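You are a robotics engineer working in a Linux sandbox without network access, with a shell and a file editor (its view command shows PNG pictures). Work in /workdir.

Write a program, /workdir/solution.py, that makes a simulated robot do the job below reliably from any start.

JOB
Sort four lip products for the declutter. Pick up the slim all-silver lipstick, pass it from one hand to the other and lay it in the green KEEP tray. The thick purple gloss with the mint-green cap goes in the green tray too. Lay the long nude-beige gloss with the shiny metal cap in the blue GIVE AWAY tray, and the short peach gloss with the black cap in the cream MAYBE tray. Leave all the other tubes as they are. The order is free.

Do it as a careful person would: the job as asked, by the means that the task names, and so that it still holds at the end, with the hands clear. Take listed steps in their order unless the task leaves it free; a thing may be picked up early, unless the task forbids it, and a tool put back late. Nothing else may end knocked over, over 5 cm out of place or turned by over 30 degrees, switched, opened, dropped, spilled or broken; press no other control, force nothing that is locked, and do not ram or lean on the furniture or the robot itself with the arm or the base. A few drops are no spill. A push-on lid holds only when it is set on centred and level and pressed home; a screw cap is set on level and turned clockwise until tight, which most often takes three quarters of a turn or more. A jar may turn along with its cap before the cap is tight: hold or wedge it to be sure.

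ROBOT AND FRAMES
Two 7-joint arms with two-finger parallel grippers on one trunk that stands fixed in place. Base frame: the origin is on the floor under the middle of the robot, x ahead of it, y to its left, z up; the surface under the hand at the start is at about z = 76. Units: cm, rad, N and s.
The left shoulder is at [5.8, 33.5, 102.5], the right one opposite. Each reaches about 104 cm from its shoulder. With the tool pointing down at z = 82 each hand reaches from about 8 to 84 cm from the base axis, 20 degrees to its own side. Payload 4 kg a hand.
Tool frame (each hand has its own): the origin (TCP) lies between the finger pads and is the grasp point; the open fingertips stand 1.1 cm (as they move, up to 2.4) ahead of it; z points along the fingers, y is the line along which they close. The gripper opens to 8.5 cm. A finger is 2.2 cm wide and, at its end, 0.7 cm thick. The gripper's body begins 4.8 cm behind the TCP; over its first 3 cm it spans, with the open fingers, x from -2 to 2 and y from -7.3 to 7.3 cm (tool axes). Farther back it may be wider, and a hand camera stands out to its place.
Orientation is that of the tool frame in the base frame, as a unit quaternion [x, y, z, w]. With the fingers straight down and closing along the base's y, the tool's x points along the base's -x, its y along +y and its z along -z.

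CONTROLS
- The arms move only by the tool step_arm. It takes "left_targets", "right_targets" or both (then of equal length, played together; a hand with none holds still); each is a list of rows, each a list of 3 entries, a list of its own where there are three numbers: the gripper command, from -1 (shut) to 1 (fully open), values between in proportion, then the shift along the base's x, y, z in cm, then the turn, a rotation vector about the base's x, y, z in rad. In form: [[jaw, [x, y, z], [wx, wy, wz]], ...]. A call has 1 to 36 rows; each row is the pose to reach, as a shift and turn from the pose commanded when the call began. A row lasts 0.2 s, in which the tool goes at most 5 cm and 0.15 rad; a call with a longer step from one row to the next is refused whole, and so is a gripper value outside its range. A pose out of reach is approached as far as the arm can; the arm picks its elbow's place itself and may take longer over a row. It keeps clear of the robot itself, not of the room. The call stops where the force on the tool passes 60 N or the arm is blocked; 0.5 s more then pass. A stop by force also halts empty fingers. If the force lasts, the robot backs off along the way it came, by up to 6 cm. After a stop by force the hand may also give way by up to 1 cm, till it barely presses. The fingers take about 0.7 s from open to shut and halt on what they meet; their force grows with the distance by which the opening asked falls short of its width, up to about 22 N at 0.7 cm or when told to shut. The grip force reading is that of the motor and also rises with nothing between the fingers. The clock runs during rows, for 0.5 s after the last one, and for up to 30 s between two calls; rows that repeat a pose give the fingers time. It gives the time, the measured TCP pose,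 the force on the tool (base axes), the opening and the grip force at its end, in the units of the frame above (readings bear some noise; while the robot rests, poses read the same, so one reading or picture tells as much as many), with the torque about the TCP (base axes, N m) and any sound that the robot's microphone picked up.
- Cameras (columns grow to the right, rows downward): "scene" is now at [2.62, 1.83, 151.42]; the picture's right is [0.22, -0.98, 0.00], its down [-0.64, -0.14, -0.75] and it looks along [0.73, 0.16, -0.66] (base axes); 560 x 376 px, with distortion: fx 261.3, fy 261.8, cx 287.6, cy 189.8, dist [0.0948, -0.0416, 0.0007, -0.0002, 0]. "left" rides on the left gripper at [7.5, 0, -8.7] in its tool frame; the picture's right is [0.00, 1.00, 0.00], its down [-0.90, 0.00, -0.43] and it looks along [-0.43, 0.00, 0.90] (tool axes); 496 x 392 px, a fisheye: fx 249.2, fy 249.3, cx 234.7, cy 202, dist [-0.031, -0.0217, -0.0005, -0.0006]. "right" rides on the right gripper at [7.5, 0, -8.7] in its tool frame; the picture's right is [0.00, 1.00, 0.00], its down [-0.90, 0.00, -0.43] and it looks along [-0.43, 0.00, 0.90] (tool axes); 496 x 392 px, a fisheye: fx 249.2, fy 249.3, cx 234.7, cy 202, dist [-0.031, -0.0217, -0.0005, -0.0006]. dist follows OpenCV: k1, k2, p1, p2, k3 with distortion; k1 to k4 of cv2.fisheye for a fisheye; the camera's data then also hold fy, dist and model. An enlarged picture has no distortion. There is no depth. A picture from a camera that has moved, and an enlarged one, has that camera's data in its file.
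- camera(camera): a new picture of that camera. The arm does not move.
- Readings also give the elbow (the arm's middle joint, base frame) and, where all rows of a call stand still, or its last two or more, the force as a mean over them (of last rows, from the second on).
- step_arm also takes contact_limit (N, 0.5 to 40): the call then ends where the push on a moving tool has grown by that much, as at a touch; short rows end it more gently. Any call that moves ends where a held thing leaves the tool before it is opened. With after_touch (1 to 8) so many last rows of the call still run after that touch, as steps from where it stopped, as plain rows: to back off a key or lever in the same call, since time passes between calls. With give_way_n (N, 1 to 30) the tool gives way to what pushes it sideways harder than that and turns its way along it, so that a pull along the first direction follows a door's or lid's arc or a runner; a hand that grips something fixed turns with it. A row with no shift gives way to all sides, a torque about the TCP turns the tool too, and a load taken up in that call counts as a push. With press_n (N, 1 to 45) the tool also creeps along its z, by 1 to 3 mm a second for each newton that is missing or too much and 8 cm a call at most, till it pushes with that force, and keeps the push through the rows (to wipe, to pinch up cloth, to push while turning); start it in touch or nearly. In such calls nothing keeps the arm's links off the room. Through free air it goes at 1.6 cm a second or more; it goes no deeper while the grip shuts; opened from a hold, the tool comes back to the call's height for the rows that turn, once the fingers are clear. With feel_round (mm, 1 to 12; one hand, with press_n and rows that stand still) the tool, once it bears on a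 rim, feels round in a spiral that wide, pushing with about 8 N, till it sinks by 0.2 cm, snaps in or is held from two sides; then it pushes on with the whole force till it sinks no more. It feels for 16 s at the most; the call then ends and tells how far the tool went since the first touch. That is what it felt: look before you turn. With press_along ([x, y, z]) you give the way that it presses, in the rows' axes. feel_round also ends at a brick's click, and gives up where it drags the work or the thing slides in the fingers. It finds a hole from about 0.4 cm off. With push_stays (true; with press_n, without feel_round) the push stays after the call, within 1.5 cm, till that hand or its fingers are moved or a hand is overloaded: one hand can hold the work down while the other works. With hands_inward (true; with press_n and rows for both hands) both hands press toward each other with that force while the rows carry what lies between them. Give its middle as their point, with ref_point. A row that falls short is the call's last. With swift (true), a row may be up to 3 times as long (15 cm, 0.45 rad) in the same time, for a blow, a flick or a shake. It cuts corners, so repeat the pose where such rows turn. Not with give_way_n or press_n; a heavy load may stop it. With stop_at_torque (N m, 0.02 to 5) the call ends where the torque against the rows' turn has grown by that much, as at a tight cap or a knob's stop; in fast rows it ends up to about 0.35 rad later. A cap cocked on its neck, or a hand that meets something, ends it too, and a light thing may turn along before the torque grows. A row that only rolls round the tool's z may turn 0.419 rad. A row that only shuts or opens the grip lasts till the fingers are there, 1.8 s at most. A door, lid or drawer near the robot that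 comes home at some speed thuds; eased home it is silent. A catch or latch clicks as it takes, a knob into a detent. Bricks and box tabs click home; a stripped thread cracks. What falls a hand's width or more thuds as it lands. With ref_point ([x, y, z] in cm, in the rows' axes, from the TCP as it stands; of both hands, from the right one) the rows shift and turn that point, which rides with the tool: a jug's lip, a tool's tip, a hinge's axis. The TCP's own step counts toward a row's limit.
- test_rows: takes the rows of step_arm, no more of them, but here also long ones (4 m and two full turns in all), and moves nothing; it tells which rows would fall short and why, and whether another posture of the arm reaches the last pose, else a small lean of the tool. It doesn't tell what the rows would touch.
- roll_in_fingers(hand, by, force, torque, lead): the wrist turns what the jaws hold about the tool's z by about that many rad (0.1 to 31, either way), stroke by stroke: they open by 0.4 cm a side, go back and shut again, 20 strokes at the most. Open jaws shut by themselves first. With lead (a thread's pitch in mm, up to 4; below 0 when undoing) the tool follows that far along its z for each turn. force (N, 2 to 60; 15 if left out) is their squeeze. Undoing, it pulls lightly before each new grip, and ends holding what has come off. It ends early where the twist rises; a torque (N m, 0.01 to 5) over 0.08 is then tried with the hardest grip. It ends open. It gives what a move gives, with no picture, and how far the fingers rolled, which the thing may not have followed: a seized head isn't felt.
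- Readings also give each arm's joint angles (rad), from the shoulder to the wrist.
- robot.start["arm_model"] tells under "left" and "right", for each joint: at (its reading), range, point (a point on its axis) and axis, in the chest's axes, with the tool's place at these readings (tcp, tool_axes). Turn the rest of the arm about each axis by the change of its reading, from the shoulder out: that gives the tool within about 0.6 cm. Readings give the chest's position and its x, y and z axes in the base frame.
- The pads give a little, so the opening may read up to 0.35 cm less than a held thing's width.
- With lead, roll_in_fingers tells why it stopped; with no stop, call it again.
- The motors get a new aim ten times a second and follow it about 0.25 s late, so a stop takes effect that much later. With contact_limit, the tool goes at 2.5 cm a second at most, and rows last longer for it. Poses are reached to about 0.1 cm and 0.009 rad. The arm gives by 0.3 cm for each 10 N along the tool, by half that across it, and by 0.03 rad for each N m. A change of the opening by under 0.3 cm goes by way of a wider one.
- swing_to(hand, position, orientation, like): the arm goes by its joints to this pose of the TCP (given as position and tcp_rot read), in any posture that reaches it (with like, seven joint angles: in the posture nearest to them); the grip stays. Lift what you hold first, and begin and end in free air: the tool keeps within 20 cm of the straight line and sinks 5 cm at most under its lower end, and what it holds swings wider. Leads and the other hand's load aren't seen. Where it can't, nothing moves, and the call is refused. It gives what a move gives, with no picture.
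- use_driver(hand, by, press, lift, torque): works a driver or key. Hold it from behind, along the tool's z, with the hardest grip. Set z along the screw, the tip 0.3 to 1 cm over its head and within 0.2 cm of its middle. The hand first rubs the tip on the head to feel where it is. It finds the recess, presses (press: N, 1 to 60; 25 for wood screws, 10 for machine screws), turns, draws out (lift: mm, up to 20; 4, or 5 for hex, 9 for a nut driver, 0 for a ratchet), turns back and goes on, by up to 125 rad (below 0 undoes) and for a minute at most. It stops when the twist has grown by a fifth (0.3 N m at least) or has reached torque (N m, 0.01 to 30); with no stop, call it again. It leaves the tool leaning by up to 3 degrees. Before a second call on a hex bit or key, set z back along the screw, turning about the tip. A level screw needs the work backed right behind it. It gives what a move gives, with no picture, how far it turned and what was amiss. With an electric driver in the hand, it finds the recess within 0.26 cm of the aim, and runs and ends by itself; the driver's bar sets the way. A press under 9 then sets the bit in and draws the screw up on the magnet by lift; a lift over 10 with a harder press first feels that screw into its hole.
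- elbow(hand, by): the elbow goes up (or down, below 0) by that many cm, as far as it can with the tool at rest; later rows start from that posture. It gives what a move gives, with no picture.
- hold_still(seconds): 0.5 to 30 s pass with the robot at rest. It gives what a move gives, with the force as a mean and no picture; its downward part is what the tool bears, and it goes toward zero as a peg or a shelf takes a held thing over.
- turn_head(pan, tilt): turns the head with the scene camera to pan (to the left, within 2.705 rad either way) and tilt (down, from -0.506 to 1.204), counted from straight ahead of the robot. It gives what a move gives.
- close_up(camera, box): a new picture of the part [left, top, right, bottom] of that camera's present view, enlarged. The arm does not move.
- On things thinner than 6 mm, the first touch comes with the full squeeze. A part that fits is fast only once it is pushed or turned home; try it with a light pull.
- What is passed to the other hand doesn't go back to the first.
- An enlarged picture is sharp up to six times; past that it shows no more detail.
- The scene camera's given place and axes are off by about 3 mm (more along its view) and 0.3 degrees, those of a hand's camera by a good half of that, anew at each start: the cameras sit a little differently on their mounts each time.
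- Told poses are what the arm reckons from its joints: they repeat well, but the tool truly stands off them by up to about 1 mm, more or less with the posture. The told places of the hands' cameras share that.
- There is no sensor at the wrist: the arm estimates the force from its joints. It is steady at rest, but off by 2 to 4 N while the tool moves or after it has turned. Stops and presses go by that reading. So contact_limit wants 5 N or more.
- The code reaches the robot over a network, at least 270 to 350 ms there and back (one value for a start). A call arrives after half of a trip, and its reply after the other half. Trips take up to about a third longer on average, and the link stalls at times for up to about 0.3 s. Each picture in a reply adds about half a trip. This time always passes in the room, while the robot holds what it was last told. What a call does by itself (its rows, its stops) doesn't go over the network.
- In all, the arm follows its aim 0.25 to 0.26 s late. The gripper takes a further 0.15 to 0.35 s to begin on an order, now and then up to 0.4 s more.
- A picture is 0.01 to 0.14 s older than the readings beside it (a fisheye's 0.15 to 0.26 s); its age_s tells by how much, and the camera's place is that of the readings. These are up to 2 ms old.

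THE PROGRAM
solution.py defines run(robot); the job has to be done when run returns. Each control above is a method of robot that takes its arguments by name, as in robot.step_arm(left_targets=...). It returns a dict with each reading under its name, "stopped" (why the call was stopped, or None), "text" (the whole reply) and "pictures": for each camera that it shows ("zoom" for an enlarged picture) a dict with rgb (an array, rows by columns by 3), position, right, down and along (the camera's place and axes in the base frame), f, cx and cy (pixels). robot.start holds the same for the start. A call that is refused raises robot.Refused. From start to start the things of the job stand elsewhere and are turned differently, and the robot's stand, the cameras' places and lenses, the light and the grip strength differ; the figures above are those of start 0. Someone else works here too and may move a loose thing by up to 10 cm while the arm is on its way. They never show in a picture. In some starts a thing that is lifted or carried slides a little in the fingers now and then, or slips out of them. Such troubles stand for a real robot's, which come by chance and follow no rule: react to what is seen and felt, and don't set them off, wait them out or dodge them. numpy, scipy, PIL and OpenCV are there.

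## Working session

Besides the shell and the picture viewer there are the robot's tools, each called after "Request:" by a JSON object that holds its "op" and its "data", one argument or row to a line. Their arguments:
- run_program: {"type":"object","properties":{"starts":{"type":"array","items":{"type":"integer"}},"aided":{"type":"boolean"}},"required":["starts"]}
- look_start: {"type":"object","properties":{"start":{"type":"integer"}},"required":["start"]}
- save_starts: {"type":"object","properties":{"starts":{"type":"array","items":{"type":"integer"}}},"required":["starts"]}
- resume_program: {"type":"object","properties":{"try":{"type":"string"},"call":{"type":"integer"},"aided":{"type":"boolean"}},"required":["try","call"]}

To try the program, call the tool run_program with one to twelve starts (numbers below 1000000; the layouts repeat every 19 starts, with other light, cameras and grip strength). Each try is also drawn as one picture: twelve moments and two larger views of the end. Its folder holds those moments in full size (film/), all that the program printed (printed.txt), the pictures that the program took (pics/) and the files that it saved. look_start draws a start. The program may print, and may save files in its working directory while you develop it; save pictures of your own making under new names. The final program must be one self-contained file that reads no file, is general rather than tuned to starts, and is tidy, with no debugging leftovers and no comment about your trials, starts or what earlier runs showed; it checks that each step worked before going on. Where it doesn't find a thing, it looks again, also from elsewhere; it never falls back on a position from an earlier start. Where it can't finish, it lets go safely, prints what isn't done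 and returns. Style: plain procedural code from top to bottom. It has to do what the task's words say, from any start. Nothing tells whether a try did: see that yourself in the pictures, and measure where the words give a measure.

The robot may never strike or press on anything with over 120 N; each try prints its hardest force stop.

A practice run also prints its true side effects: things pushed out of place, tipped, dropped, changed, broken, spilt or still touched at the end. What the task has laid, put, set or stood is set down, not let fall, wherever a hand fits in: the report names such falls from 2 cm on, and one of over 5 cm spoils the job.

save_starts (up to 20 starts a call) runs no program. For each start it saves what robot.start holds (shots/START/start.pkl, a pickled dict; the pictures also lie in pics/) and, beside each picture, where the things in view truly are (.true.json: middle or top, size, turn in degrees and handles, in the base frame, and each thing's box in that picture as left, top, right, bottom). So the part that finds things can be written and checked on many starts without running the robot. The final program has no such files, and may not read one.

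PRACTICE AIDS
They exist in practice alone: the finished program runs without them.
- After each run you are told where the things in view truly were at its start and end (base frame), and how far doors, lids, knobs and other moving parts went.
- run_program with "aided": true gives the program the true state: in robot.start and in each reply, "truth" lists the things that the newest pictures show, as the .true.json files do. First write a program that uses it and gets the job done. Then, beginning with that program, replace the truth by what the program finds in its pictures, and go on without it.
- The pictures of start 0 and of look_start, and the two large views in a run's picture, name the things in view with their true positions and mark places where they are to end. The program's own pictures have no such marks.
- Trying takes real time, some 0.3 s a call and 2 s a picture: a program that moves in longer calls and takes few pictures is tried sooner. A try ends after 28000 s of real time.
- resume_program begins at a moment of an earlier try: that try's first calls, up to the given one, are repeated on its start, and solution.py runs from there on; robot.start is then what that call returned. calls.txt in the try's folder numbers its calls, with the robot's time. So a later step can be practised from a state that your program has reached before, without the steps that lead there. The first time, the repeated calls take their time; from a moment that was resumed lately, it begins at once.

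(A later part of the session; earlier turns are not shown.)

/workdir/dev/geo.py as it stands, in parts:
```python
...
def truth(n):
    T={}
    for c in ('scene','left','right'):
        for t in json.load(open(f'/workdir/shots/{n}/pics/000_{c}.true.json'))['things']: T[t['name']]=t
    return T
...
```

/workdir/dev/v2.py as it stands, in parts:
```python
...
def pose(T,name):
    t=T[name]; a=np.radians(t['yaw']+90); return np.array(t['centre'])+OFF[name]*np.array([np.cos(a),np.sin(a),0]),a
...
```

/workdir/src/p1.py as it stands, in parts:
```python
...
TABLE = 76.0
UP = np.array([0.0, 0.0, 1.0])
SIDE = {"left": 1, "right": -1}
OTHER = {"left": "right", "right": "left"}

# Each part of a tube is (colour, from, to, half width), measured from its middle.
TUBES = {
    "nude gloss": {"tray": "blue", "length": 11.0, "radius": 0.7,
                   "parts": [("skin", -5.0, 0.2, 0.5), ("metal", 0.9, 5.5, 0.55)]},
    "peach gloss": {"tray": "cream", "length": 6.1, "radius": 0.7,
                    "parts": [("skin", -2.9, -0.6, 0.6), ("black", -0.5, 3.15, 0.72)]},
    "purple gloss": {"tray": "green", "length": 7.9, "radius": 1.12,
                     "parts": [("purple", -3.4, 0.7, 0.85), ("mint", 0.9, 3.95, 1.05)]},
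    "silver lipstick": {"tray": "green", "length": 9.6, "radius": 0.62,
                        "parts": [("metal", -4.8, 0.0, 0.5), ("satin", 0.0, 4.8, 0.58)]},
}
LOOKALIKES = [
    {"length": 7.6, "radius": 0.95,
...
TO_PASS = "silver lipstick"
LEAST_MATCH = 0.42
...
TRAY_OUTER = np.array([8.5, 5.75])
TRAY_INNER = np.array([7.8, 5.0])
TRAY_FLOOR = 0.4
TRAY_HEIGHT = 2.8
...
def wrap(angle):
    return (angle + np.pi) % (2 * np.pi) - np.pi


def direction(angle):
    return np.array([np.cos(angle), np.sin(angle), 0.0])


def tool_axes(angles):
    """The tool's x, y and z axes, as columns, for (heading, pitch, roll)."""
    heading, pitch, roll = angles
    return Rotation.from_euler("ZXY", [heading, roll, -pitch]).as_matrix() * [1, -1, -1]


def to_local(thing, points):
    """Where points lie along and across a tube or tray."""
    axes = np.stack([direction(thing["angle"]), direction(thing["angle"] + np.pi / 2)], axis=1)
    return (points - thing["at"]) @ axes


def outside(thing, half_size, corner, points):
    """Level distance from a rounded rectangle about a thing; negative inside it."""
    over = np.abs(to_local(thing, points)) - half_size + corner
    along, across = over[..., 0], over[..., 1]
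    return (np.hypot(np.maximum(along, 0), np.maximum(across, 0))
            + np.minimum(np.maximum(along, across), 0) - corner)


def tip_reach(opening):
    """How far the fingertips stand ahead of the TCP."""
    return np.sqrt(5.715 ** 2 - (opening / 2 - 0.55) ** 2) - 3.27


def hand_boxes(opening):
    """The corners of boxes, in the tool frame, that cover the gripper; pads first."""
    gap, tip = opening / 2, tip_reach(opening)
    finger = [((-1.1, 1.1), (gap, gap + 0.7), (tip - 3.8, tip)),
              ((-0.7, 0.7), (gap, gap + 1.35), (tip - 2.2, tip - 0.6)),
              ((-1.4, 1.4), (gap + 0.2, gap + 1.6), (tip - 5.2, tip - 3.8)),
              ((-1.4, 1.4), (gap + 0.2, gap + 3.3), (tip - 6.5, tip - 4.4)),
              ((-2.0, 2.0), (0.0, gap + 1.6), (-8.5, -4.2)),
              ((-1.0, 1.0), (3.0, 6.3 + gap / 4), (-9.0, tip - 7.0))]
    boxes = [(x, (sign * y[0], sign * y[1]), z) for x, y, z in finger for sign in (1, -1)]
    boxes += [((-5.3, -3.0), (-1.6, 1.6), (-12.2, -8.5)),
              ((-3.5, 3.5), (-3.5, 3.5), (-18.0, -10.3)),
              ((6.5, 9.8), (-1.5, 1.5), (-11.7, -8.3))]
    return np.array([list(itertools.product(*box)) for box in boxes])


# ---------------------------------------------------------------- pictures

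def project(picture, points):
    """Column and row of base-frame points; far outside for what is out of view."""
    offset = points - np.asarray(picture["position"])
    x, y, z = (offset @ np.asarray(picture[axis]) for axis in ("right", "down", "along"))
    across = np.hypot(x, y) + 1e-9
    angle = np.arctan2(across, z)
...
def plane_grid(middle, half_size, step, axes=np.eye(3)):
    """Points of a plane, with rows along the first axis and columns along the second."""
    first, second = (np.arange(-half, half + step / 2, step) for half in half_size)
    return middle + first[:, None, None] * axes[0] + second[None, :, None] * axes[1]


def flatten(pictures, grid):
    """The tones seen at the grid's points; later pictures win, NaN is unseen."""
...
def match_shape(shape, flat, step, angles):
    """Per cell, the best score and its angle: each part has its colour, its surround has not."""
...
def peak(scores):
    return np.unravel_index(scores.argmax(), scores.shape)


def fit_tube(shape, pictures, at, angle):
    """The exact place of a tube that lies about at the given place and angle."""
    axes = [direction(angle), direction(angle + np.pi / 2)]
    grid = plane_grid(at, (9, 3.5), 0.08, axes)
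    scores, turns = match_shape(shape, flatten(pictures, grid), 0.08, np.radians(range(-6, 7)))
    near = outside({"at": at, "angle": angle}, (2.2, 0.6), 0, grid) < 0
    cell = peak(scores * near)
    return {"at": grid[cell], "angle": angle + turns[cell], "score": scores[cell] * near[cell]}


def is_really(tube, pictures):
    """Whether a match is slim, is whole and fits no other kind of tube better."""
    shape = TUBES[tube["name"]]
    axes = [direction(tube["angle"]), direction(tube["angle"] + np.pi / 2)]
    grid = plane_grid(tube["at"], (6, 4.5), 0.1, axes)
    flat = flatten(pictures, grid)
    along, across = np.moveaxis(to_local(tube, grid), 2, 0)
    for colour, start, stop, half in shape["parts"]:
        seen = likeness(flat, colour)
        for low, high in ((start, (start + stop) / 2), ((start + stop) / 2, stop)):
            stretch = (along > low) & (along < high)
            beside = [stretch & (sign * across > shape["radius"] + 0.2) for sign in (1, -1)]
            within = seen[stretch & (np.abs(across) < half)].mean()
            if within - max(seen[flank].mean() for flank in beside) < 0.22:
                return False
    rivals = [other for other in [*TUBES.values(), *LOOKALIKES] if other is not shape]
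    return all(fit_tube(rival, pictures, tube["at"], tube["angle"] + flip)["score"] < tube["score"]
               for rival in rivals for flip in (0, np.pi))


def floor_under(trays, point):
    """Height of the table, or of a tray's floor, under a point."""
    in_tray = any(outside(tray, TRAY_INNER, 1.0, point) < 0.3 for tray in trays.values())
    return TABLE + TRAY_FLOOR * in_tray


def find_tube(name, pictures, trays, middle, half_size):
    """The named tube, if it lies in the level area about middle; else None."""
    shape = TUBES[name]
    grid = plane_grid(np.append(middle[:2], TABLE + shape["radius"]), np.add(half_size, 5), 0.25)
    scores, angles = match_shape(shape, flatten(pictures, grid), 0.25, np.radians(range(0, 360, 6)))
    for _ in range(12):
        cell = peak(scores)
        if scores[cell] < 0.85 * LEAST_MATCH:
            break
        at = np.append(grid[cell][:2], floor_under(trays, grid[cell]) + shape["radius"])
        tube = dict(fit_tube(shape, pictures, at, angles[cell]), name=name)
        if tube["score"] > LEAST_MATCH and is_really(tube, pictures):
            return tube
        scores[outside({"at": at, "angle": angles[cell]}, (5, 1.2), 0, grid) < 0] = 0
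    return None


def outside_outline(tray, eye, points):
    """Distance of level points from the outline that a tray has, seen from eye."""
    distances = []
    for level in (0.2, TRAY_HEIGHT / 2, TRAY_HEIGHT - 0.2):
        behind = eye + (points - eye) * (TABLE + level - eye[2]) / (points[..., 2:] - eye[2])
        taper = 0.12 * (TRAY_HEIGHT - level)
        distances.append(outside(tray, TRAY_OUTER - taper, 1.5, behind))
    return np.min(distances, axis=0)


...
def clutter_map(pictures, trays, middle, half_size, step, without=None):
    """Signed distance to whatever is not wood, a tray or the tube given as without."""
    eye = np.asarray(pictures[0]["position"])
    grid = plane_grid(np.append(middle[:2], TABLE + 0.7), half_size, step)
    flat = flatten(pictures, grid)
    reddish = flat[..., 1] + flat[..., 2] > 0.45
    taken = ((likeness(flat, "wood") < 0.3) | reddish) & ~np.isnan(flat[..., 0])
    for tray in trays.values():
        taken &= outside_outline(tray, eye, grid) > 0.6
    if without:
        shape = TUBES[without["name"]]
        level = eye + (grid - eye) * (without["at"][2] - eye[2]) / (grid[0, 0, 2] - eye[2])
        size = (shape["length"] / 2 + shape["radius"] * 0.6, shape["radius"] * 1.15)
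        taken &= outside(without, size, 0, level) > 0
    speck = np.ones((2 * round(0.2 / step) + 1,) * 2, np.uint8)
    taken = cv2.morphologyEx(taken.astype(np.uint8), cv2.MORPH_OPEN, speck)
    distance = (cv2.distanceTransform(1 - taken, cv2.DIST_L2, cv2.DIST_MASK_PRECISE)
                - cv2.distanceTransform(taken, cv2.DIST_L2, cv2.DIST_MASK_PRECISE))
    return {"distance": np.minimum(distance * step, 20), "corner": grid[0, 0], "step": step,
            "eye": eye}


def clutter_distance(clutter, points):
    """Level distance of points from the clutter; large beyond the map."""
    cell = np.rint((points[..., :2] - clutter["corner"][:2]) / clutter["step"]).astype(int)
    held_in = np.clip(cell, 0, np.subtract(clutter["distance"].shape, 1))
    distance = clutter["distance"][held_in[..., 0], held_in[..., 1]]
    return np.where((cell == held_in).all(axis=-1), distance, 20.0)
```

View /workdir/v/a.png

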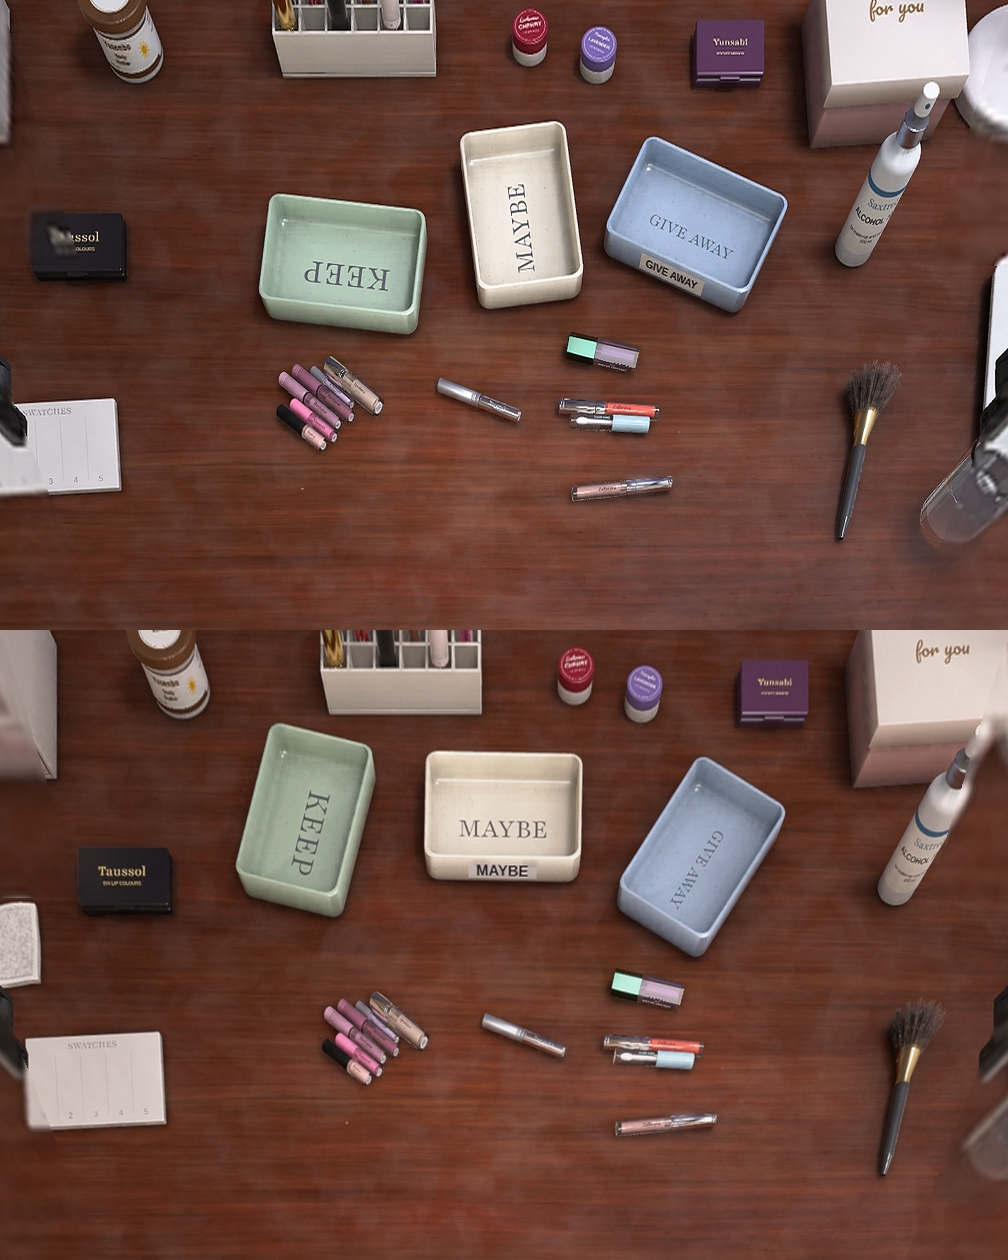

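View /workdir/v/b.png

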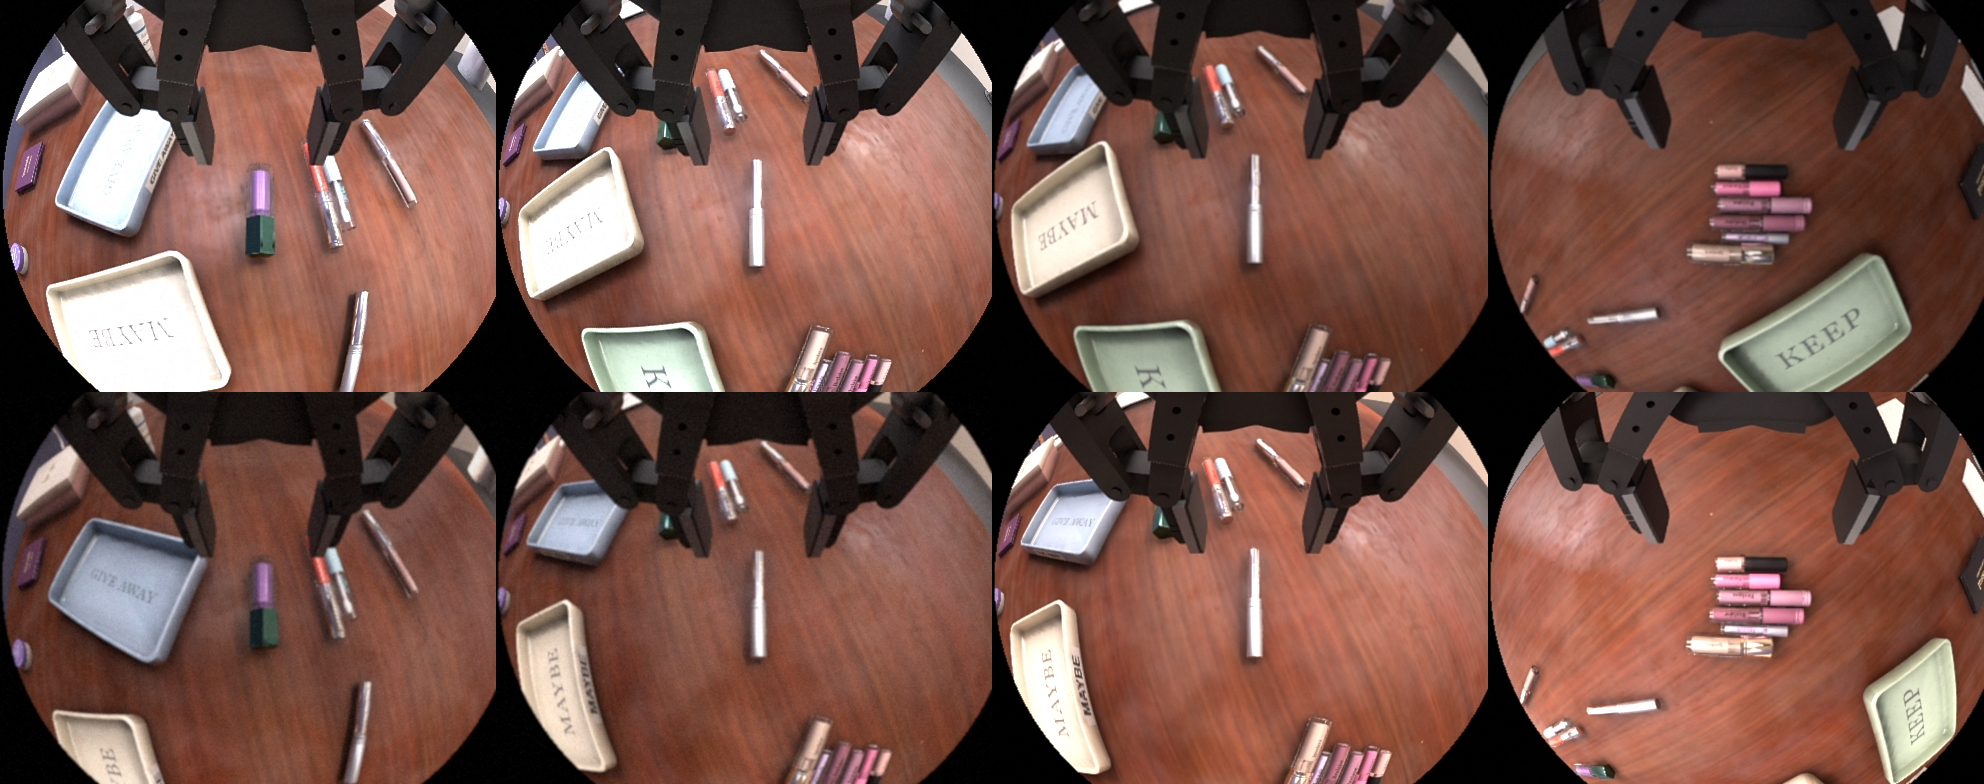

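```bash
cd /workdir; python - <<'EOF'
import re
s=open('src/p1.py').read()

s=s.replace('''OTHER = {"left": "right", "right": "left"}
''','''OTHER = {"left": "right", "right": "left"}
WORK_MIDDLE = np.array([70.0, 0.0, TABLE])
WORK_HALF_SIZE = np.array([34.0, 46.0])

LEFT_SHOULDER = np.array([5.8, 33.5, 102.5])
WRIST_TO_TCP = 31.0
FULL_OPENING = 8.5
PARK_JOINTS = [-0.35, 0.26, -0.2, 1.71, 0.05, 1.17, 0.1]
PITCHES = np.radians(range(0, 56, 5))
PAD_CLEARANCE = 0.12
RELEASE_GAP = 0.35
CARRY_HEIGHT = 4.5
REGRASP_COST = 6.0
''')

old=s[s.index('def hand_boxes'):s.index('# ---------------------------------------------------------------- pictures')]
new='''def hand_boxes(opening):
    """Points on the long edges of boxes, in the tool frame, that cover the gripper."""
    gap, tip = opening / 2, tip_reach(opening)
    finger = [((-1.1, 1.1), (gap, gap + 0.7), (tip - 3.8, tip)),
              ((-0.7, 0.7), (gap, gap + 1.35), (tip - 2.2, tip - 0.6)),
              ((-1.4, 1.4), (gap + 0.2, gap + 1.6), (tip - 5.2, tip - 3.8)),
              ((-1.4, 1.4), (gap + 0.2, gap + 3.3), (tip - 6.5, tip - 4.4)),
              ((-2.0, 2.0), (0.0, gap + 1.6), (-8.5, -4.2)),
              ((-1.0, 1.0), (3.0, 6.3 + gap / 4), (-9.0, tip - 7.0))]
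    boxes = [(x, (sign * y[0], sign * y[1]), z) for x, y, z in finger for sign in (1, -1)]
    boxes += [((-5.3, -3.0), (-1.6, 1.6), (-12.2, -8.5)),
              ((-3.5, 3.5), (-3.5, 3.5), (-18.0, -10.3)),
              ((6.5, 9.8), (-1.5, 1.5), (-11.7, -8.3))]
    return [np.array(list(itertools.product(x, y, np.linspace(*z, 8 if z[1] == tip else 3))))
            for x, y, z in boxes]


def seen_at_level(eye, points, level):
    """Where the lines of sight through points cross the height level."""
    return eye + (points - eye) * (level - eye[2]) / (points[..., 2:] - eye[2])


'''
s=s.replace(old,new)
s=s.replace('''        behind = eye + (points - eye) * (TABLE + level - eye[2]) / (points[..., 2:] - eye[2])
''','''        behind = seen_at_level(eye, points, TABLE + level)
''')
s=s.replace('''        level = eye + (grid - eye) * (without["at"][2] - eye[2]) / (grid[0, 0, 2] - eye[2])
''','')
s=s.replace("taken &= outside(without, size, 0, level) > 0",'taken &= outside(without, size, 0, seen_at_level(eye, grid, without["at"][2])) > 0')

s=s.replace('''def to_local(thing, points):
    """Where points lie along and across a tube or tray."""
    axes = np.stack([direction(thing["angle"]), direction(thing["angle"] + np.pi / 2)], axis=1)
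    return (points - thing["at"]) @ axes
''','''def tool_angles(axes):
    heading, roll, pitch = Rotation.from_matrix(axes * [1, -1, -1]).as_euler("ZXY")
    return np.array([heading, -pitch, roll])


def level_axes(angle):
    """The level directions along and across an angle, as rows."""
    return np.array([direction(angle), direction(angle + np.pi / 2)])


def to_local(thing, points):
    """Where points lie along and across a tube or tray."""
    return (points - thing["at"]) @ level_axes(thing["angle"]).T
''')

old=s[s.index('def fit_tube'):s.index('def is_really')]
new='''def fit_in_plane(shape, pictures, at, axes, slack, turns):
    """Middle, turn and score of the best match within slack of at, along and across the axes."""
    grid = plane_grid(at, np.add(slack, (6.8, 2.9)), 0.08, axes)
    scores, angles = match_shape(shape, flatten(pictures, grid), 0.08, np.radians(turns))
    scores *= (np.abs((grid - at) @ np.transpose(axes)) < slack).all(axis=2)
    cell = peak(scores)
    return grid[cell], angles[cell], scores[cell]


def fit_tube(shape, pictures, at, angle):
    """The exact place of a tube that lies about at the given place and angle, either way round."""
    fits = []
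    for way in (angle, angle + np.pi):
        middle, turn, score = fit_in_plane(shape, pictures, at, level_axes(way), (2.2, 0.6),
                                           range(-6, 7))
        fits.append({"at": middle, "angle": way + turn, "score": score})
    return max(fits, key=lambda fit: fit["score"])


'''
s=s.replace(old,new)
s=s.replace('''    axes = [direction(tube["angle"]), direction(tube["angle"] + np.pi / 2)]
    grid = plane_grid(tube["at"], (6, 4.5), 0.1, axes)
''','''    grid = plane_grid(tube["at"], (6, 4.5), 0.1, level_axes(tube["angle"]))
''')
s=s.replace('''    return all(fit_tube(rival, pictures, tube["at"], tube["angle"] + flip)["score"] < tube["score"]
               for rival in rivals for flip in (0, np.pi))
''','''    return all(fit_tube(rival, pictures, tube["at"], tube["angle"])["score"] < tube["score"]
               for rival in rivals)
''')
old=s[s.index('def find_tube'):s.index('def outside_outline')]
new='''def behind_wall(trays, eye, point):
    """Whether a tray's near wall stands between the eye and a point."""
    at_rim = seen_at_level(eye, point, TABLE + TRAY_HEIGHT)
    return any(outside(tray, TRAY_OUTER, 1.5, point) < 0 < outside(tray, TRAY_OUTER, 1.5, at_rim)
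               for tray in trays.values())


def find_tube(name, pictures, trays, middle, half_size):
    """The named tube, if it lies in the level area about middle; else None."""
    shape = TUBES[name]
    eye = np.asarray(pictures[0]["position"])
    grid = plane_grid(np.append(middle[:2], TABLE + shape["radius"]), np.add(half_size, 5), 0.25)
    scores, angles = match_shape(shape, flatten(pictures, grid), 0.25, np.radians(range(0, 360, 6)))
    scores *= (np.abs(grid - middle)[..., :2] < half_size).all(axis=2)
    best, least = None, LEAST_MATCH
    for _ in range(12):
        cell = peak(scores)
        if scores[cell] < 0.8 * least:
            break
        level = floor_under(trays, grid[cell]) + shape["radius"]
        tube = fit_tube(shape, pictures, seen_at_level(eye, grid[cell], level), angles[cell])
        tube["name"] = name
        if (tube["score"] > least and not behind_wall(trays, eye, tube["at"])
                and is_really(tube, pictures)):
            best, least = tube, tube["score"]
        scores[outside({"at": grid[cell], "angle": angles[cell]}, (5, 1.2), 0, grid) < 0] = 0
    return best


'''
s=s.replace(old,new)
open('src/p1.py','w').write(s)
EOF
cat > src/p2.py <<'EOF'


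# ---------------------------------------------------------------- planning

def strain(hand, places, angles):
    """The cost of holding the tool at these places and angles; infinite out of reach."""
    wrist = (places - WRIST_TO_TCP * tool_axes(angles)[:, 2]
             - LEFT_SHOULDER * [1, SIDE[hand], 1])
    stretch = np.linalg.norm(wrist, axis=-1)
    twist = np.abs(angles[0] - np.arctan2(wrist[..., 1], wrist[..., 0]))
    cost = 0.4 * np.maximum(stretch - 69, 0) ** 2 + np.maximum(twist - 1.5, 0)
    in_reach = (stretch > 33) & (stretch < 72.2) & (twist < 2.25) & (abs(angles[0]) < 2.9)
    return np.where(in_reach, cost, np.inf)


def crowding(room):
    """The cost of having only this much room."""
    return 8 * np.maximum(0.8 - room, 0) ** 2 + 0.3 * np.maximum(2 - room, 0)


def room_for(scene, name, points):
    """The least distance of each set of points from tray walls, other tubes and tall things."""
    height = points[..., 2] - TABLE
    clutter = scene["clutter"]
    behind = seen_at_level(clutter["eye"], points, TABLE + 0.7)
    tall = np.maximum(clutter_distance(clutter, points), clutter_distance(clutter, behind)) - 1
    gaps = [np.where(height > 4, tall, 20)]
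    for tray in scene["trays"].values():
        wall = np.abs(outside(tray, (TRAY_INNER + TRAY_OUTER) / 2, 1.3, points)) - 0.35
        gaps.append(np.maximum(wall, height - TRAY_HEIGHT))
    for other in scene["done"] - {name}:
        shape = TUBES[other]
        beside = outside(scene["tubes"][other], (shape["length"] / 2, shape["radius"]), 0, points)
        gaps.append(np.maximum(beside, height - TRAY_FLOOR - 2 * shape["radius"]))
    return np.min(gaps, axis=0).min(axis=-1)


def make_grip(name, pitch, shift=0.0, cap=1, by_ends=False, deeper=0.0):
    """How a tube sits in the tool frame when it lies level and the tool has that pitch.

    The pads reach down nearly to the tube's underside, or by deeper more, and meet it
    shift ahead of its middle. The sign cap tells which way round the tube is.
    """
    shape = TUBES[name]
    width = shape["length"] if by_ends else 2 * shape["radius"]
    sin, cos = np.sin(pitch), np.cos(pitch)
    ahead, above = np.array([cos, 0, sin]), np.array([sin, 0, -cos])
    depth = shape["radius"] - PAD_CLEARANCE + deeper
    contact = min(2.2, depth / max(sin, 0.01)) / cos
    middle = ([-1.1, 0, tip_reach(width)] + depth * above
              + (contact / 2 - depth * sin / cos - shift) * ahead)
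    return {"name": name, "width": width, "pitch": pitch, "by_ends": by_ends, "middle": middle,
            "axis": cap * (np.array([0, 1, 0]) if by_ends else ahead)}


def best_place(scene, hand, grip, area):
    """Cost and tool pose for laying a held tube down in a tray or an area of that size."""
    name = grip["name"]
    length, radius = TUBES[name]["length"], TUBES[name]["radius"]
    middle = np.append(area["at"][:2], floor_under(scene["trays"], area["at"]) + radius)
    spots = plane_grid(middle, (5.4, 3.3), 0.3, level_axes(area["angle"])).reshape(-1, 3)
    gripper = np.vstack(hand_boxes(grip["width"] + 2 * RELEASE_GAP)) - grip["middle"]
    shared = any(TUBES[other]["tray"] == TUBES[name]["tray"]
                 for other in TUBES.keys() - scene["done"] - {name})
    leans = [(grip["pitch"], roll) for roll in (0, 0.13, -0.13, 0.26, -0.26)]
    if grip["by_ends"]:
        leans = [(pitch, 0) for pitch in PITCHES]
    best = (np.inf, None)
    for lean, heading in itertools.product(leans, area.get("headings", HEADINGS)):
        angles = (heading, *lean)
        axes = tool_axes(angles)
        body, along = gripper @ axes.T, axes @ grip["axis"]
        across = np.cross(UP, along)
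        drop = max(PAD_CLEARANCE - radius - body[:, 2].min(), 0)
        places = spots + drop * UP - axes @ grip["middle"]
        outline = np.array([part * length * along + side * radius * across
                            for part in np.linspace(-0.5, 0.5, 9) for side in (1, -1)])
        margin = -outside(area, TRAY_INNER, 1.0, spots[:, None] + outline[[0, 1, -2, -1]]).max(1)
        cost = strain(hand, places, angles) + 2 * drop + 0.02 * np.linalg.norm(spots - middle, axis=1)
        cost += 1.5 * shared * np.maximum(2.2 - np.abs((spots - middle) @ across), 0)
        hopeful = (margin > 0.25) & (drop < 0.9) & (cost + crowding(margin) < best[0])
        for batch in np.array_split(np.flatnonzero(hopeful), 4):
            batch = batch[cost[batch] + crowding(margin[batch]) < best[0]]
            if len(batch):
                total = cost[batch] + sum(
                    crowding(room_for(scene, name, spots[batch, None] + points))
                    for points in (outline, body + drop * UP))
                if total.min() < best[0]:
                    best = (total.min(), np.append(places[batch[total.argmin()]], angles))
    return best


def pitch_costs(scene, hand, name, **how):
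    """For each pitch of a sideways grip, the cost of getting the tube into its tray."""
    tray = scene["trays"][TUBES[name]["tray"]]
    return {pitch: 2 * pitch + best_place(scene, hand, make_grip(name, pitch, **how), tray)[0]
            for pitch in PITCHES}
EOF
sed -i 's/^PITCHES = .*/&\nHEADINGS = np.radians(sorted(range(-120, 121, 6), key=abs))/' src/p1.py
cat > dev/plan1.py <<'EOF'
import time,sys
from geo import truth,load
exec(open('../src/p1.py').read()+open('../src/p2.py').read())
np.set_printoptions(precision=1,suppress=True,linewidth=200)
TR={'green':'keep tray','cream':'maybe tray','blue':'give away tray'}
def mk(n):
    T=truth(n); trays={c:{'at':np.r_[T[k].get('top',T[k].get('centre'))[:2],76.],'angle':np.radians(T[k]['yaw'])} for c,k in TR.items() if k in T}
    return {'trays':trays,'done':set(),'tubes':{},'clutter':{'distance':np.full((2,2),20.),'corner':np.zeros(3),'step':1,'eye':np.array([2.6,0,151.])}}
if __name__=='__main__':
  for n in map(int,sys.argv[1:]):
    sc=mk(n); t0=time.time(); out=[]
    if len(sc['trays'])<3: print(n,'missing'); continue
    for name,hand,how in (('nude gloss','right',{}),('peach gloss','left',{}),('purple gloss','left',{}),('silver lipstick','left',dict(shift=-1.9,deeper=.3))):
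        tray=sc['trays'][TUBES[name]['tray']]
        if name[1]=='e': g=make_grip(name,0,-.6,by_ends=True); c,pose=best_place(sc,hand,g,tray)
        if name[1]!='e' or pose is None:
            pc=pitch_costs(sc,hand,name,**how); p=min(pc,key=pc.get); g=make_grip(name,p,**how); c,pose=best_place(sc,hand,g,tray)
        if pose is None: out.append(name+' NONE'); continue
        A=tool_axes(pose[3:]); ax=A@g['axis']; at=pose[:3]+A@g['middle']
        hr=room_for(sc,name,np.vstack(hand_boxes(g['width']+.7))@A.T+pose[:3])
        L,r=TUBES[name]['length'],TUBES[name]['radius']
        tr=room_for(sc,name,np.array([at+s*L*ax+k*r*np.cross(UP,ax) for s in np.linspace(-.5,.5,9) for k in (1,-1)]))
        sc['tubes'][name]={'at':at,'angle':np.arctan2(ax[1],ax[0])}; sc['done'].add(name)
        out.append(f"{name[:3]}{'E'*g['by_ends']} c{c:.1f} {np.degrees(pose[3:]).round()} hand{hr:.2f} tube{tr:.2f} drop{at[2]-76.4-r:.2f}")
    print(n,*out,f'{time.time()-t0:.0f}s',sep=' | ',flush=True)
EOF
cd dev; timeout 500 python plan1.py 0 14 4
```

```text
0 | nud c0.2 [42. 15.  0.] hand1.70 tube2.16 drop0.00 | peaE c1.5 [-42.  25.   0.] hand0.80 tube1.90 drop0.50 | pur c0.3 [-6. 10.  0.] hand2.05 tube1.06 drop0.00 | sil c1.2 [-42.   5.   0.] hand1.33 tube0.74 drop0.29 | 20s
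14 | nud c0.0 [-12.  15.   0.] hand1.91 tube2.09 drop0.00 | peaE c1.7 [-12.  35.   0.] hand1.15 tube3.16 drop0.72 | pur c0.5 [18. 20.  0.] hand1.38 tube1.08 drop0.00 | sil c1.5 [24. 30.  0.] hand0.65 tube0.98 drop0.29 | 31s
4 | nud c0.1 [ 0. 20.  0.] hand1.77 tube2.29 drop0.00 | peaE c2.0 [ 0. 30.  0.] hand0.64 tube1.69 drop0.61 | pur c0.4 [6. 5. 0.] hand1.53 tube1.25 drop0.00 | sil c1.2 [ 6. 10.  0.] hand1.30 tube0.90 drop0.29 | 24s
```

```bash
cd /workdir; python - <<'EOF'
s=open('src/p2.py').read()
s=s.replace('def best_place(scene, hand, grip, area):','def best_place(scene, hand, grip, area, step=0.3):')
s=s.replace('(5.4, 3.3), 0.3, level','(5.4, 2.7), step, level')
s=s.replace('''    return {pitch: 2 * pitch + best_place(scene, hand, make_grip(name, pitch, **how), tray)[0]
''','''    return {pitch: 2 * pitch + best_place(scene, hand, make_grip(name, pitch, **how), tray, 0.9)[0]
''')
s+='''

def grasp_pose(grip, tube):
    """The tool pose at which a lying tube sits in the fingers as the grip says."""
    heading = wrap(tube["angle"] + np.arctan2(grip["axis"][1], grip["axis"][0]))
    angles = (heading, grip["pitch"], 0)
    return np.append(tube["at"] - tool_axes(angles) @ grip["middle"], angles)


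def grip_choices(scene, hand, name):
    """The grips that a hand may take on a tube, each with its cost for the way to the tray."""
    giving = name == TO_PASS and not scene["passed"]
    if giving:
        costs = {pitch: 2 * pitch for pitch in PITCHES[:4] if hand != scene["receiver"]}
    else:
        costs = pitch_costs(scene, hand, name)
    choices = []
    for pitch, cap in itertools.product(PITCHES, (1, -1)):
        for shift in (0, 1, -1, 2, -2):
            direct = np.inf if giving else costs[pitch]
            cost = min(direct, REGRASP_COST + 2 * pitch) + 0.6 * abs(shift)
            choices.append(dict(make_grip(name, pitch, shift, cap), cost=cost))
        if giving and pitch in costs:
            choices.append(dict(make_grip(name, pitch, GIVER_SHIFT, cap), cost=costs[pitch],
                                to_pass=True))
    if TUBES[name]["length"] < FULL_OPENING - 1.5:
        for shift, cap in itertools.product((0, 0.3, -0.3, 0.6, -0.6), (1, -1)):
            cost = min(*costs.values(), REGRASP_COST) + 2 + abs(shift)
            choices.append(dict(make_grip(name, 0, shift, cap, by_ends=True), cost=cost))
    return choices


def best_grasp(scene, hand, tube, pictures, grips):
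    """Cost, grip and finger opening for picking a tube up without touching its neighbours."""
    near = clutter_map(pictures, scene["trays"], tube["at"], (10, 10), 0.1, without=tube)
    best = (np.inf, None, None)
    for grip, gap in itertools.product(grips, (1.2, 0.7, 0.4)):
        pose = grasp_pose(grip, tube)
        opening = min(grip["width"] + 2 * gap, FULL_OPENING)
        cost = grip["cost"] + strain(hand, pose[:3] + 4 * UP, pose[3:]) + crowding(gap)
        if cost < best[0]:
            points = to_base(pose, np.vstack(hand_boxes(opening) + hand_boxes(grip["width"])))
            low = points[points[:, 2] < TABLE + 1.6]
            cost += crowding(room_for(scene, tube["name"], points))
            cost += crowding(clutter_distance(near, low).min())
            if cost < best[0]:
                best = (cost, grip, opening)
    return best


def free_area(scene):
    """An empty piece of table that both hands reach, for tubes lying crosswise."""
    spots = plane_grid(np.array([50.0, 0.0, TABLE]), (6, 14), 1.0).reshape(-1, 3)
    room = np.min([clutter_distance(scene["clutter"], spots),
                   *(outside(tray, TRAY_OUTER, 1.5, spots) for tray in scene["trays"].values())],
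                  axis=0)
    worth = np.minimum(room, 11) - 0.2 * np.linalg.norm(spots - spots.mean(axis=0), axis=1)
    return {"at": spots[worth.argmax()], "angle": np.pi / 2, "headings": (np.pi / 2, -np.pi / 2)}


def handover_poses(scene, given, taken):
    """Poses of the giving and the receiving hand, leaning toward each other at a right angle."""
    lean = SIDE[scene["receiver"]] * np.pi / 4
    receiver_axes = tool_axes((0, 0, -lean))
    tilt = receiver_axes @ tool_axes((0, taken["pitch"], -lean)).T
    giver_axes = tilt @ tool_axes((0, given["pitch"], lean))
    middle = free_area(scene)["at"] + (CARRY_HEIGHT + 0.5) * UP
    return [np.append(middle - axes @ grip["middle"], tool_angles(axes))
            for axes, grip in ((giver_axes, given), (receiver_axes, taken))]


def best_view(scene, spot):
    """Cost, hand and tool pose for a look at a spot with a hand camera."""
    views = []
    for hand, pitch in itertools.product(SIDE, PITCHES):
        x, y, _ = spot - LEFT_SHOULDER * [1, SIDE[hand], 1]
        angles = (np.arctan2(y, x), pitch, 0)
        pose = np.append(spot + 4 * UP - 10 * tool_axes(angles)[:, 2], angles)
        room = room_for(scene, None, to_base(pose, np.vstack(hand_boxes(FULL_OPENING))))
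        cost = strain(hand, pose[:3], angles) + pitch if room > 1 else np.inf
        views.append((cost, hand, pose))
    return min(views, key=lambda view: view[0])
'''
open('src/p2.py','w').write(s)
s=open('src/p1.py').read()
s=s.replace('REGRASP_COST = 6.0\n','REGRASP_COST = 6.0\nGIVER_SHIFT = 2.7\nRECEIVER_GRIP = {"shift": -2.0, "deeper": 0.3}\n')
s=s.replace('''def level_axes(angle):''','''def to_base(pose, points):
    """Tool-frame points in the base frame."""
    return pose[:3] + points @ tool_axes(pose[3:]).T


def raised(pose, height, back=0.0):
    """A pose lifted by height and drawn back along its fingers."""
    return np.append(to_base(pose, -back * UP) + height * UP, pose[3:])


def level_axes(angle):''')
open('src/p1.py','w').write(s)
EOF
cat > dev/plan2.py <<'EOF'
from plan1 import *
from scipy.spatial import cKDTree
def dense(o):
    out=[]
    for b in hand_boxes(o):
        lo,hi=b.min(0),b.max(0); out.append(np.array(list(itertools.product(*[np.linspace(l,h,int((h-l)/.35)+2) for l,h in zip(lo,hi)]))))
    return np.vstack(out)
sc=mk(0); sc['receiver']='left'
for pg in (0,15):
  for pr in (0,5,15,25,35,45,55):
    g=make_grip(TO_PASS,np.radians(pg),GIVER_SHIFT); t=make_grip(TO_PASS,np.radians(pr),**RECEIVER_GRIP)
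    a,b=handover_poses(sc,g,t); res=[]
    for og,orr in ((1.2,3.6),(1.2,1.2),(2.8,1.2)):
        A=to_base(a,dense(og)); B=to_base(b,dense(orr)); res+=[cKDTree(A).query(B)[0].min()]
    ends=to_base(a,g['middle']+np.outer([-4.8,4.8],g['axis']))
    print(pg,pr,np.array(res),'low',A[:,2].min().round(1),to_base(b,dense(3.6))[:,2].min().round(1),ends[:,2],a[:3],np.degrees(a[3:]),b[:3],t['middle'])
EOF
cd dev; python plan2.py; (timeout 550 python plan1.py 0 1 2 3 4 5 6 7 8 9 > /tmp/a.txt &  timeout 550 python plan1.py 10 11 12 13 14 15 16 17 18 >/tmp/b.txt; wait; cat /tmp/a.txt /tmp/b.txt)
```

```text
0 0 [1.9 1.9 1.9] low 79.2 78.7 [81. 81.] [52.7 -1.4 82.4] [-0.  0. 45.] [48.   1.2 82.2] [2.  0.  1.6]
0 5 [2.2 2.2 2.2] low 79.0 78.9 [81.3 80.7] [52.7 -1.5 82.2] [-7.1 -5.  44.8] [48.   1.4 82.4] [2.  0.  1.9]
0 15 [2.4 2.4 2.7] low 78.6 79.3 [81.9 80.1] [52.6 -1.9 81.9] [-20.8 -14.5  43.1] [48.1  1.7 82.7] [1.9 0.  2.4]
0 25 [2.3 2.3 2.6] low 78.2 79.6 [82.4 79.6] [52.4 -2.2 81.6] [-33.4 -22.9  39.9] [48.3  2.  83. ] [1.7 0.  2.8]
0 35 [2.  2.1 2.3] low 77.9 79.8 [82.9 79.1] [52.2 -2.5 81.3] [-44.7 -29.8  35.4] [48.8  2.2 83.2] [1.2 0.  3.1]
0 45 [2.  2.1 2.1] low 77.7 79.9 [83.4 78.6] [51.9 -2.7 81. ] [-54.7 -35.3  30. ] [49.1  2.3 83.3] [0.9 0.  3.3]
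0 55 [2.  2.  2.1] low 77.6 80.0 [83.8 78.2] [51.5 -2.9 80.8] [-63.7 -39.3  23.9] [49.5  2.4 83.4] [0.5 0.  3.4]
15 0 [0.6 0.9 0.9] low 79.2 78.7 [81. 81.] [52.3 -1.5 82.5] [-0. 15. 45.] [48.   1.2 82.2] [2.  0.  1.6]
15 5 [0.9 1.2 1.2] low 79.1 78.9 [81.3 80.7] [52.3 -1.7 82.4] [-7.1 10.  44.8] [48.   1.4 82.4] [2.  0.  1.9]
15 15 [1.7 1.9 1.9] low 78.9 79.3 [81.9 80.1] [52.2 -1.9 82.1] [-20.8   0.5  43.1] [48.1  1.7 82.7] [1.9 0.  2.4]
15 25 [1.5 2.  2.3] low 78.6 79.6 [82.4 79.6] [52.1 -2.2 81.8] [-33.4  -7.9  39.9] [48.3  2.  83. ] [1.7 0.  2.8]
15 35 [1.3 1.8 2. ] low 78.3 79.8 [82.9 79.1] [51.9 -2.4 81.6] [-44.7 -14.8  35.4] [48.8  2.2 83.2] [1.2 0.  3.1]
15 45 [1.3 1.7 1.9] low 78.1 79.9 [83.4 78.6] [51.6 -2.6 81.4] [-54.7 -20.3  30. ] [49.1  2.3 83.3] [0.9 0.  3.3]
15 55 [1.3 1.7 1.8] low 78.0 80.0 [83.8 78.2] [51.3 -2.8 81.2] [-63.7 -24.3  23.9] [49.5  2.4 83.4] [0.5 0.  3.4]
0 | nud c0.2 [42. 15.  0.] hand1.70 tube2.16 drop0.00 | peaE c1.5 [-42.  25.   0.] hand0.80 tube1.90 drop0.50 | pur c0.3 [-6. 10.  0.] hand2.05 tube1.06 drop0.00 | sil c1.2 [-42.   5.   0.] hand1.33 tube0.74 drop0.29 | 9s
1 | nud c0.1 [ 0. 20.  0.] hand1.77 tube2.26 drop0.00 | peaE c1.7 [-54.  25.   0.] hand0.68 tube1.59 drop0.50 | pur c0.5 [-30.  15.   0.] hand1.36 tube1.31 drop0.00 | sil c1.3 [-30.  25.   0.] hand0.95 tube1.00 drop0.29 | 10s
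2 | nud c0.2 [-6. 15.  0.] hand1.91 tube1.65 drop0.00 | peaE c1.0 [-18.  20.   0.] hand1.19 tube3.46 drop0.37 | pur c0.4 [48.  0.  0.] hand1.57 tube1.19 drop0.00 | sil c1.2 [42. 15.  0.] hand1.22 tube1.02 drop0.29 | 11s
3 | nud c0.1 [ 6. 20.  0.] hand1.77 tube2.34 drop0.00 | peaE c1.6 [-48.  30.   0.] hand0.79 tube1.96 drop0.61 | pur c0.5 [-42.   5.   0.] hand1.66 tube0.95 drop0.00 | sil c1.3 [-54.  20.   0.] hand0.89 tube1.04 drop0.29 | 10s
4 | nud c0.1 [ 0. 20.  0.] hand1.77 tube2.29 drop0.00 | peaE c2.0 [ 0. 30.  0.] hand0.64 tube1.69 drop0.61 | pur c0.4 [6. 5. 0.] hand1.53 tube1.25 drop0.00 | sil c1.2 [ 6. 10.  0.] hand1.30 tube0.90 drop0.29 | 10s
5 | nud c1.2 [ 66.  15. -15.] hand1.03 tube1.98 drop0.41 | peaE c1.7 [-12.  35.   0.] hand1.15 tube3.16 drop0.72 | pur c0.3 [0. 5. 0.] hand2.12 tube1.04 drop0.00 | sil c1.2 [36.  5.  0.] hand1.29 tube0.86 drop0.29 | 8s
6 | nud c0.0 [0. 5. 0.] hand2.08 tube2.27 drop0.00 | peaE c1.3 [-36.  25.   0.] hand0.96 tube2.03 drop0.50 | pur c0.5 [-48.  20.   0.] hand1.23 tube1.25 drop0.00 | sil c1.3 [-42.  30.   0.] hand0.86 tube0.97 drop0.29 | 8s
7 | nud c0.5 [90.  0. -7.] hand1.68 tube2.00 drop0.20 | peaE c1.3 [-36.  25.   0.] hand0.93 tube2.00 drop0.50 | pur c0.4 [-36.  15.   0.] hand1.94 tube1.06 drop0.00 | sil c1.3 [ 6. 15.  0.] hand0.84 tube0.88 drop0.29 | 6s
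8 | nud c0.0 [24. 15.  0.] hand1.91 tube2.28 drop0.00 | peaE c1.0 [-36.  15.   0.] hand0.75 tube2.07 drop0.24 | pur c0.3 [-6. 15.  0.] hand1.94 tube1.08 drop0.00 | sil c1.3 [-42.  15.   0.] hand1.07 tube0.78 drop0.29 | 6s
9 | nud c0.4 [36. 30.  0.] hand1.40 tube1.23 drop0.00 | peaE c1.1 [-30.  25.   0.] hand1.58 tube4.22 drop0.50 | pur c0.5 [24.  5.  0.] hand1.69 tube0.92 drop0.00 | sil c1.3 [36. 20.  0.] hand0.81 tube1.07 drop0.29 | 10s
10 | nud c0.0 [ 0. 10.  0.] hand2.02 tube2.26 drop0.00 | peaE c1.7 [-48.  30.   0.] hand0.77 tube1.93 drop0.61 | pur c0.7 [ 0. 40.  0.] hand0.93 tube1.01 drop0.00 | sil c2.9 [-30.  40.   0.] hand0.44 tube0.70 drop0.29 | 4s
11 | nud c0.6 [-36.  30.   0.] hand1.38 tube0.76 drop0.00 | peaE c7.0 [-24.  40.   0.] hand0.33 tube1.43 drop0.81 | pur c0.5 [12. 25.  0.] hand1.62 tube0.92 drop0.00 | sil c1.3 [-12.  25.   0.] hand0.92 tube0.94 drop0.29 | 5s
12 | nud c1.1 [ 78.  10. -15.] hand1.05 tube2.24 drop0.41 | peaE c1.4 [-48.  25.   0.] hand0.84 tube1.86 drop0.50 | pur c0.3 [ 0. 10.  0.] hand2.05 tube1.02 drop0.00 | sil c1.2 [-36.   5.   0.] hand1.28 tube0.90 drop0.29 | 5s
13 | nud c1.1 [-78.   0.  15.] hand1.16 tube2.31 drop0.41 | peaE c7.3 [-24.  40.   0.] hand0.44 tube1.77 drop0.81 | pur c0.6 [-18.  35.   0.] hand1.19 tube1.06 drop0.00 | sil c2.2 [18. 35.  0.] hand0.66 tube0.74 drop0.29 | 3s
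14 | nud c0.0 [-12.  15.   0.] hand1.91 tube2.09 drop0.00 | peaE c1.7 [-12.  35.   0.] hand1.15 tube3.16 drop0.72 | pur c0.5 [18. 20.  0.] hand1.38 tube1.08 drop0.00 | sil c1.9 [30. 25. -7.] hand0.81 tube0.92 drop0.50 | 8s
15 | nud c0.0 [66.  0.  0.] hand2.05 tube2.40 drop0.00 | peaE c1.4 [-30.  25.   0.] hand0.79 tube2.48 drop0.50 | pur c0.5 [-30.  20.   0.] hand1.23 tube1.29 drop0.00 | sil c1.3 [-30.  30.   0.] hand0.86 tube1.07 drop0.29 | 7s
16 | nud c0.0 [24. 15.  0.] hand1.91 tube2.26 drop0.00 | peaE c1.3 [-60.  20.   0.] hand0.78 tube1.74 drop0.37 | pur c0.4 [36.  5.  0.] hand1.53 tube1.31 drop0.00 | sil c1.2 [36. 15.  0.] hand1.09 tube1.00 drop0.29 | 8s
17 | nud c0.4 [42. 25.  0.] hand1.49 tube1.30 drop0.00 | peaE c2.6 [-54.  35.   0.] hand0.62 tube1.39 drop0.72 | pur c0.6 [-30.  15.   0.] hand1.36 tube0.95 drop0.00 | sil c1.3 [-42.  30.   0.] hand0.85 tube1.04 drop0.29 | 7s
18 | nud c0.2 [30. 20.  0.] hand1.59 tube1.67 drop0.00 | peaE c1.3 [-36.  20.   0.] hand0.78 tube1.72 drop0.37 | pur c0.4 [-42.  15.   0.] hand1.94 tube1.02 drop0.00 | sil c1.3 [ 0. 15.  0.] hand0.83 tube0.90 drop0.29 | 6s
```

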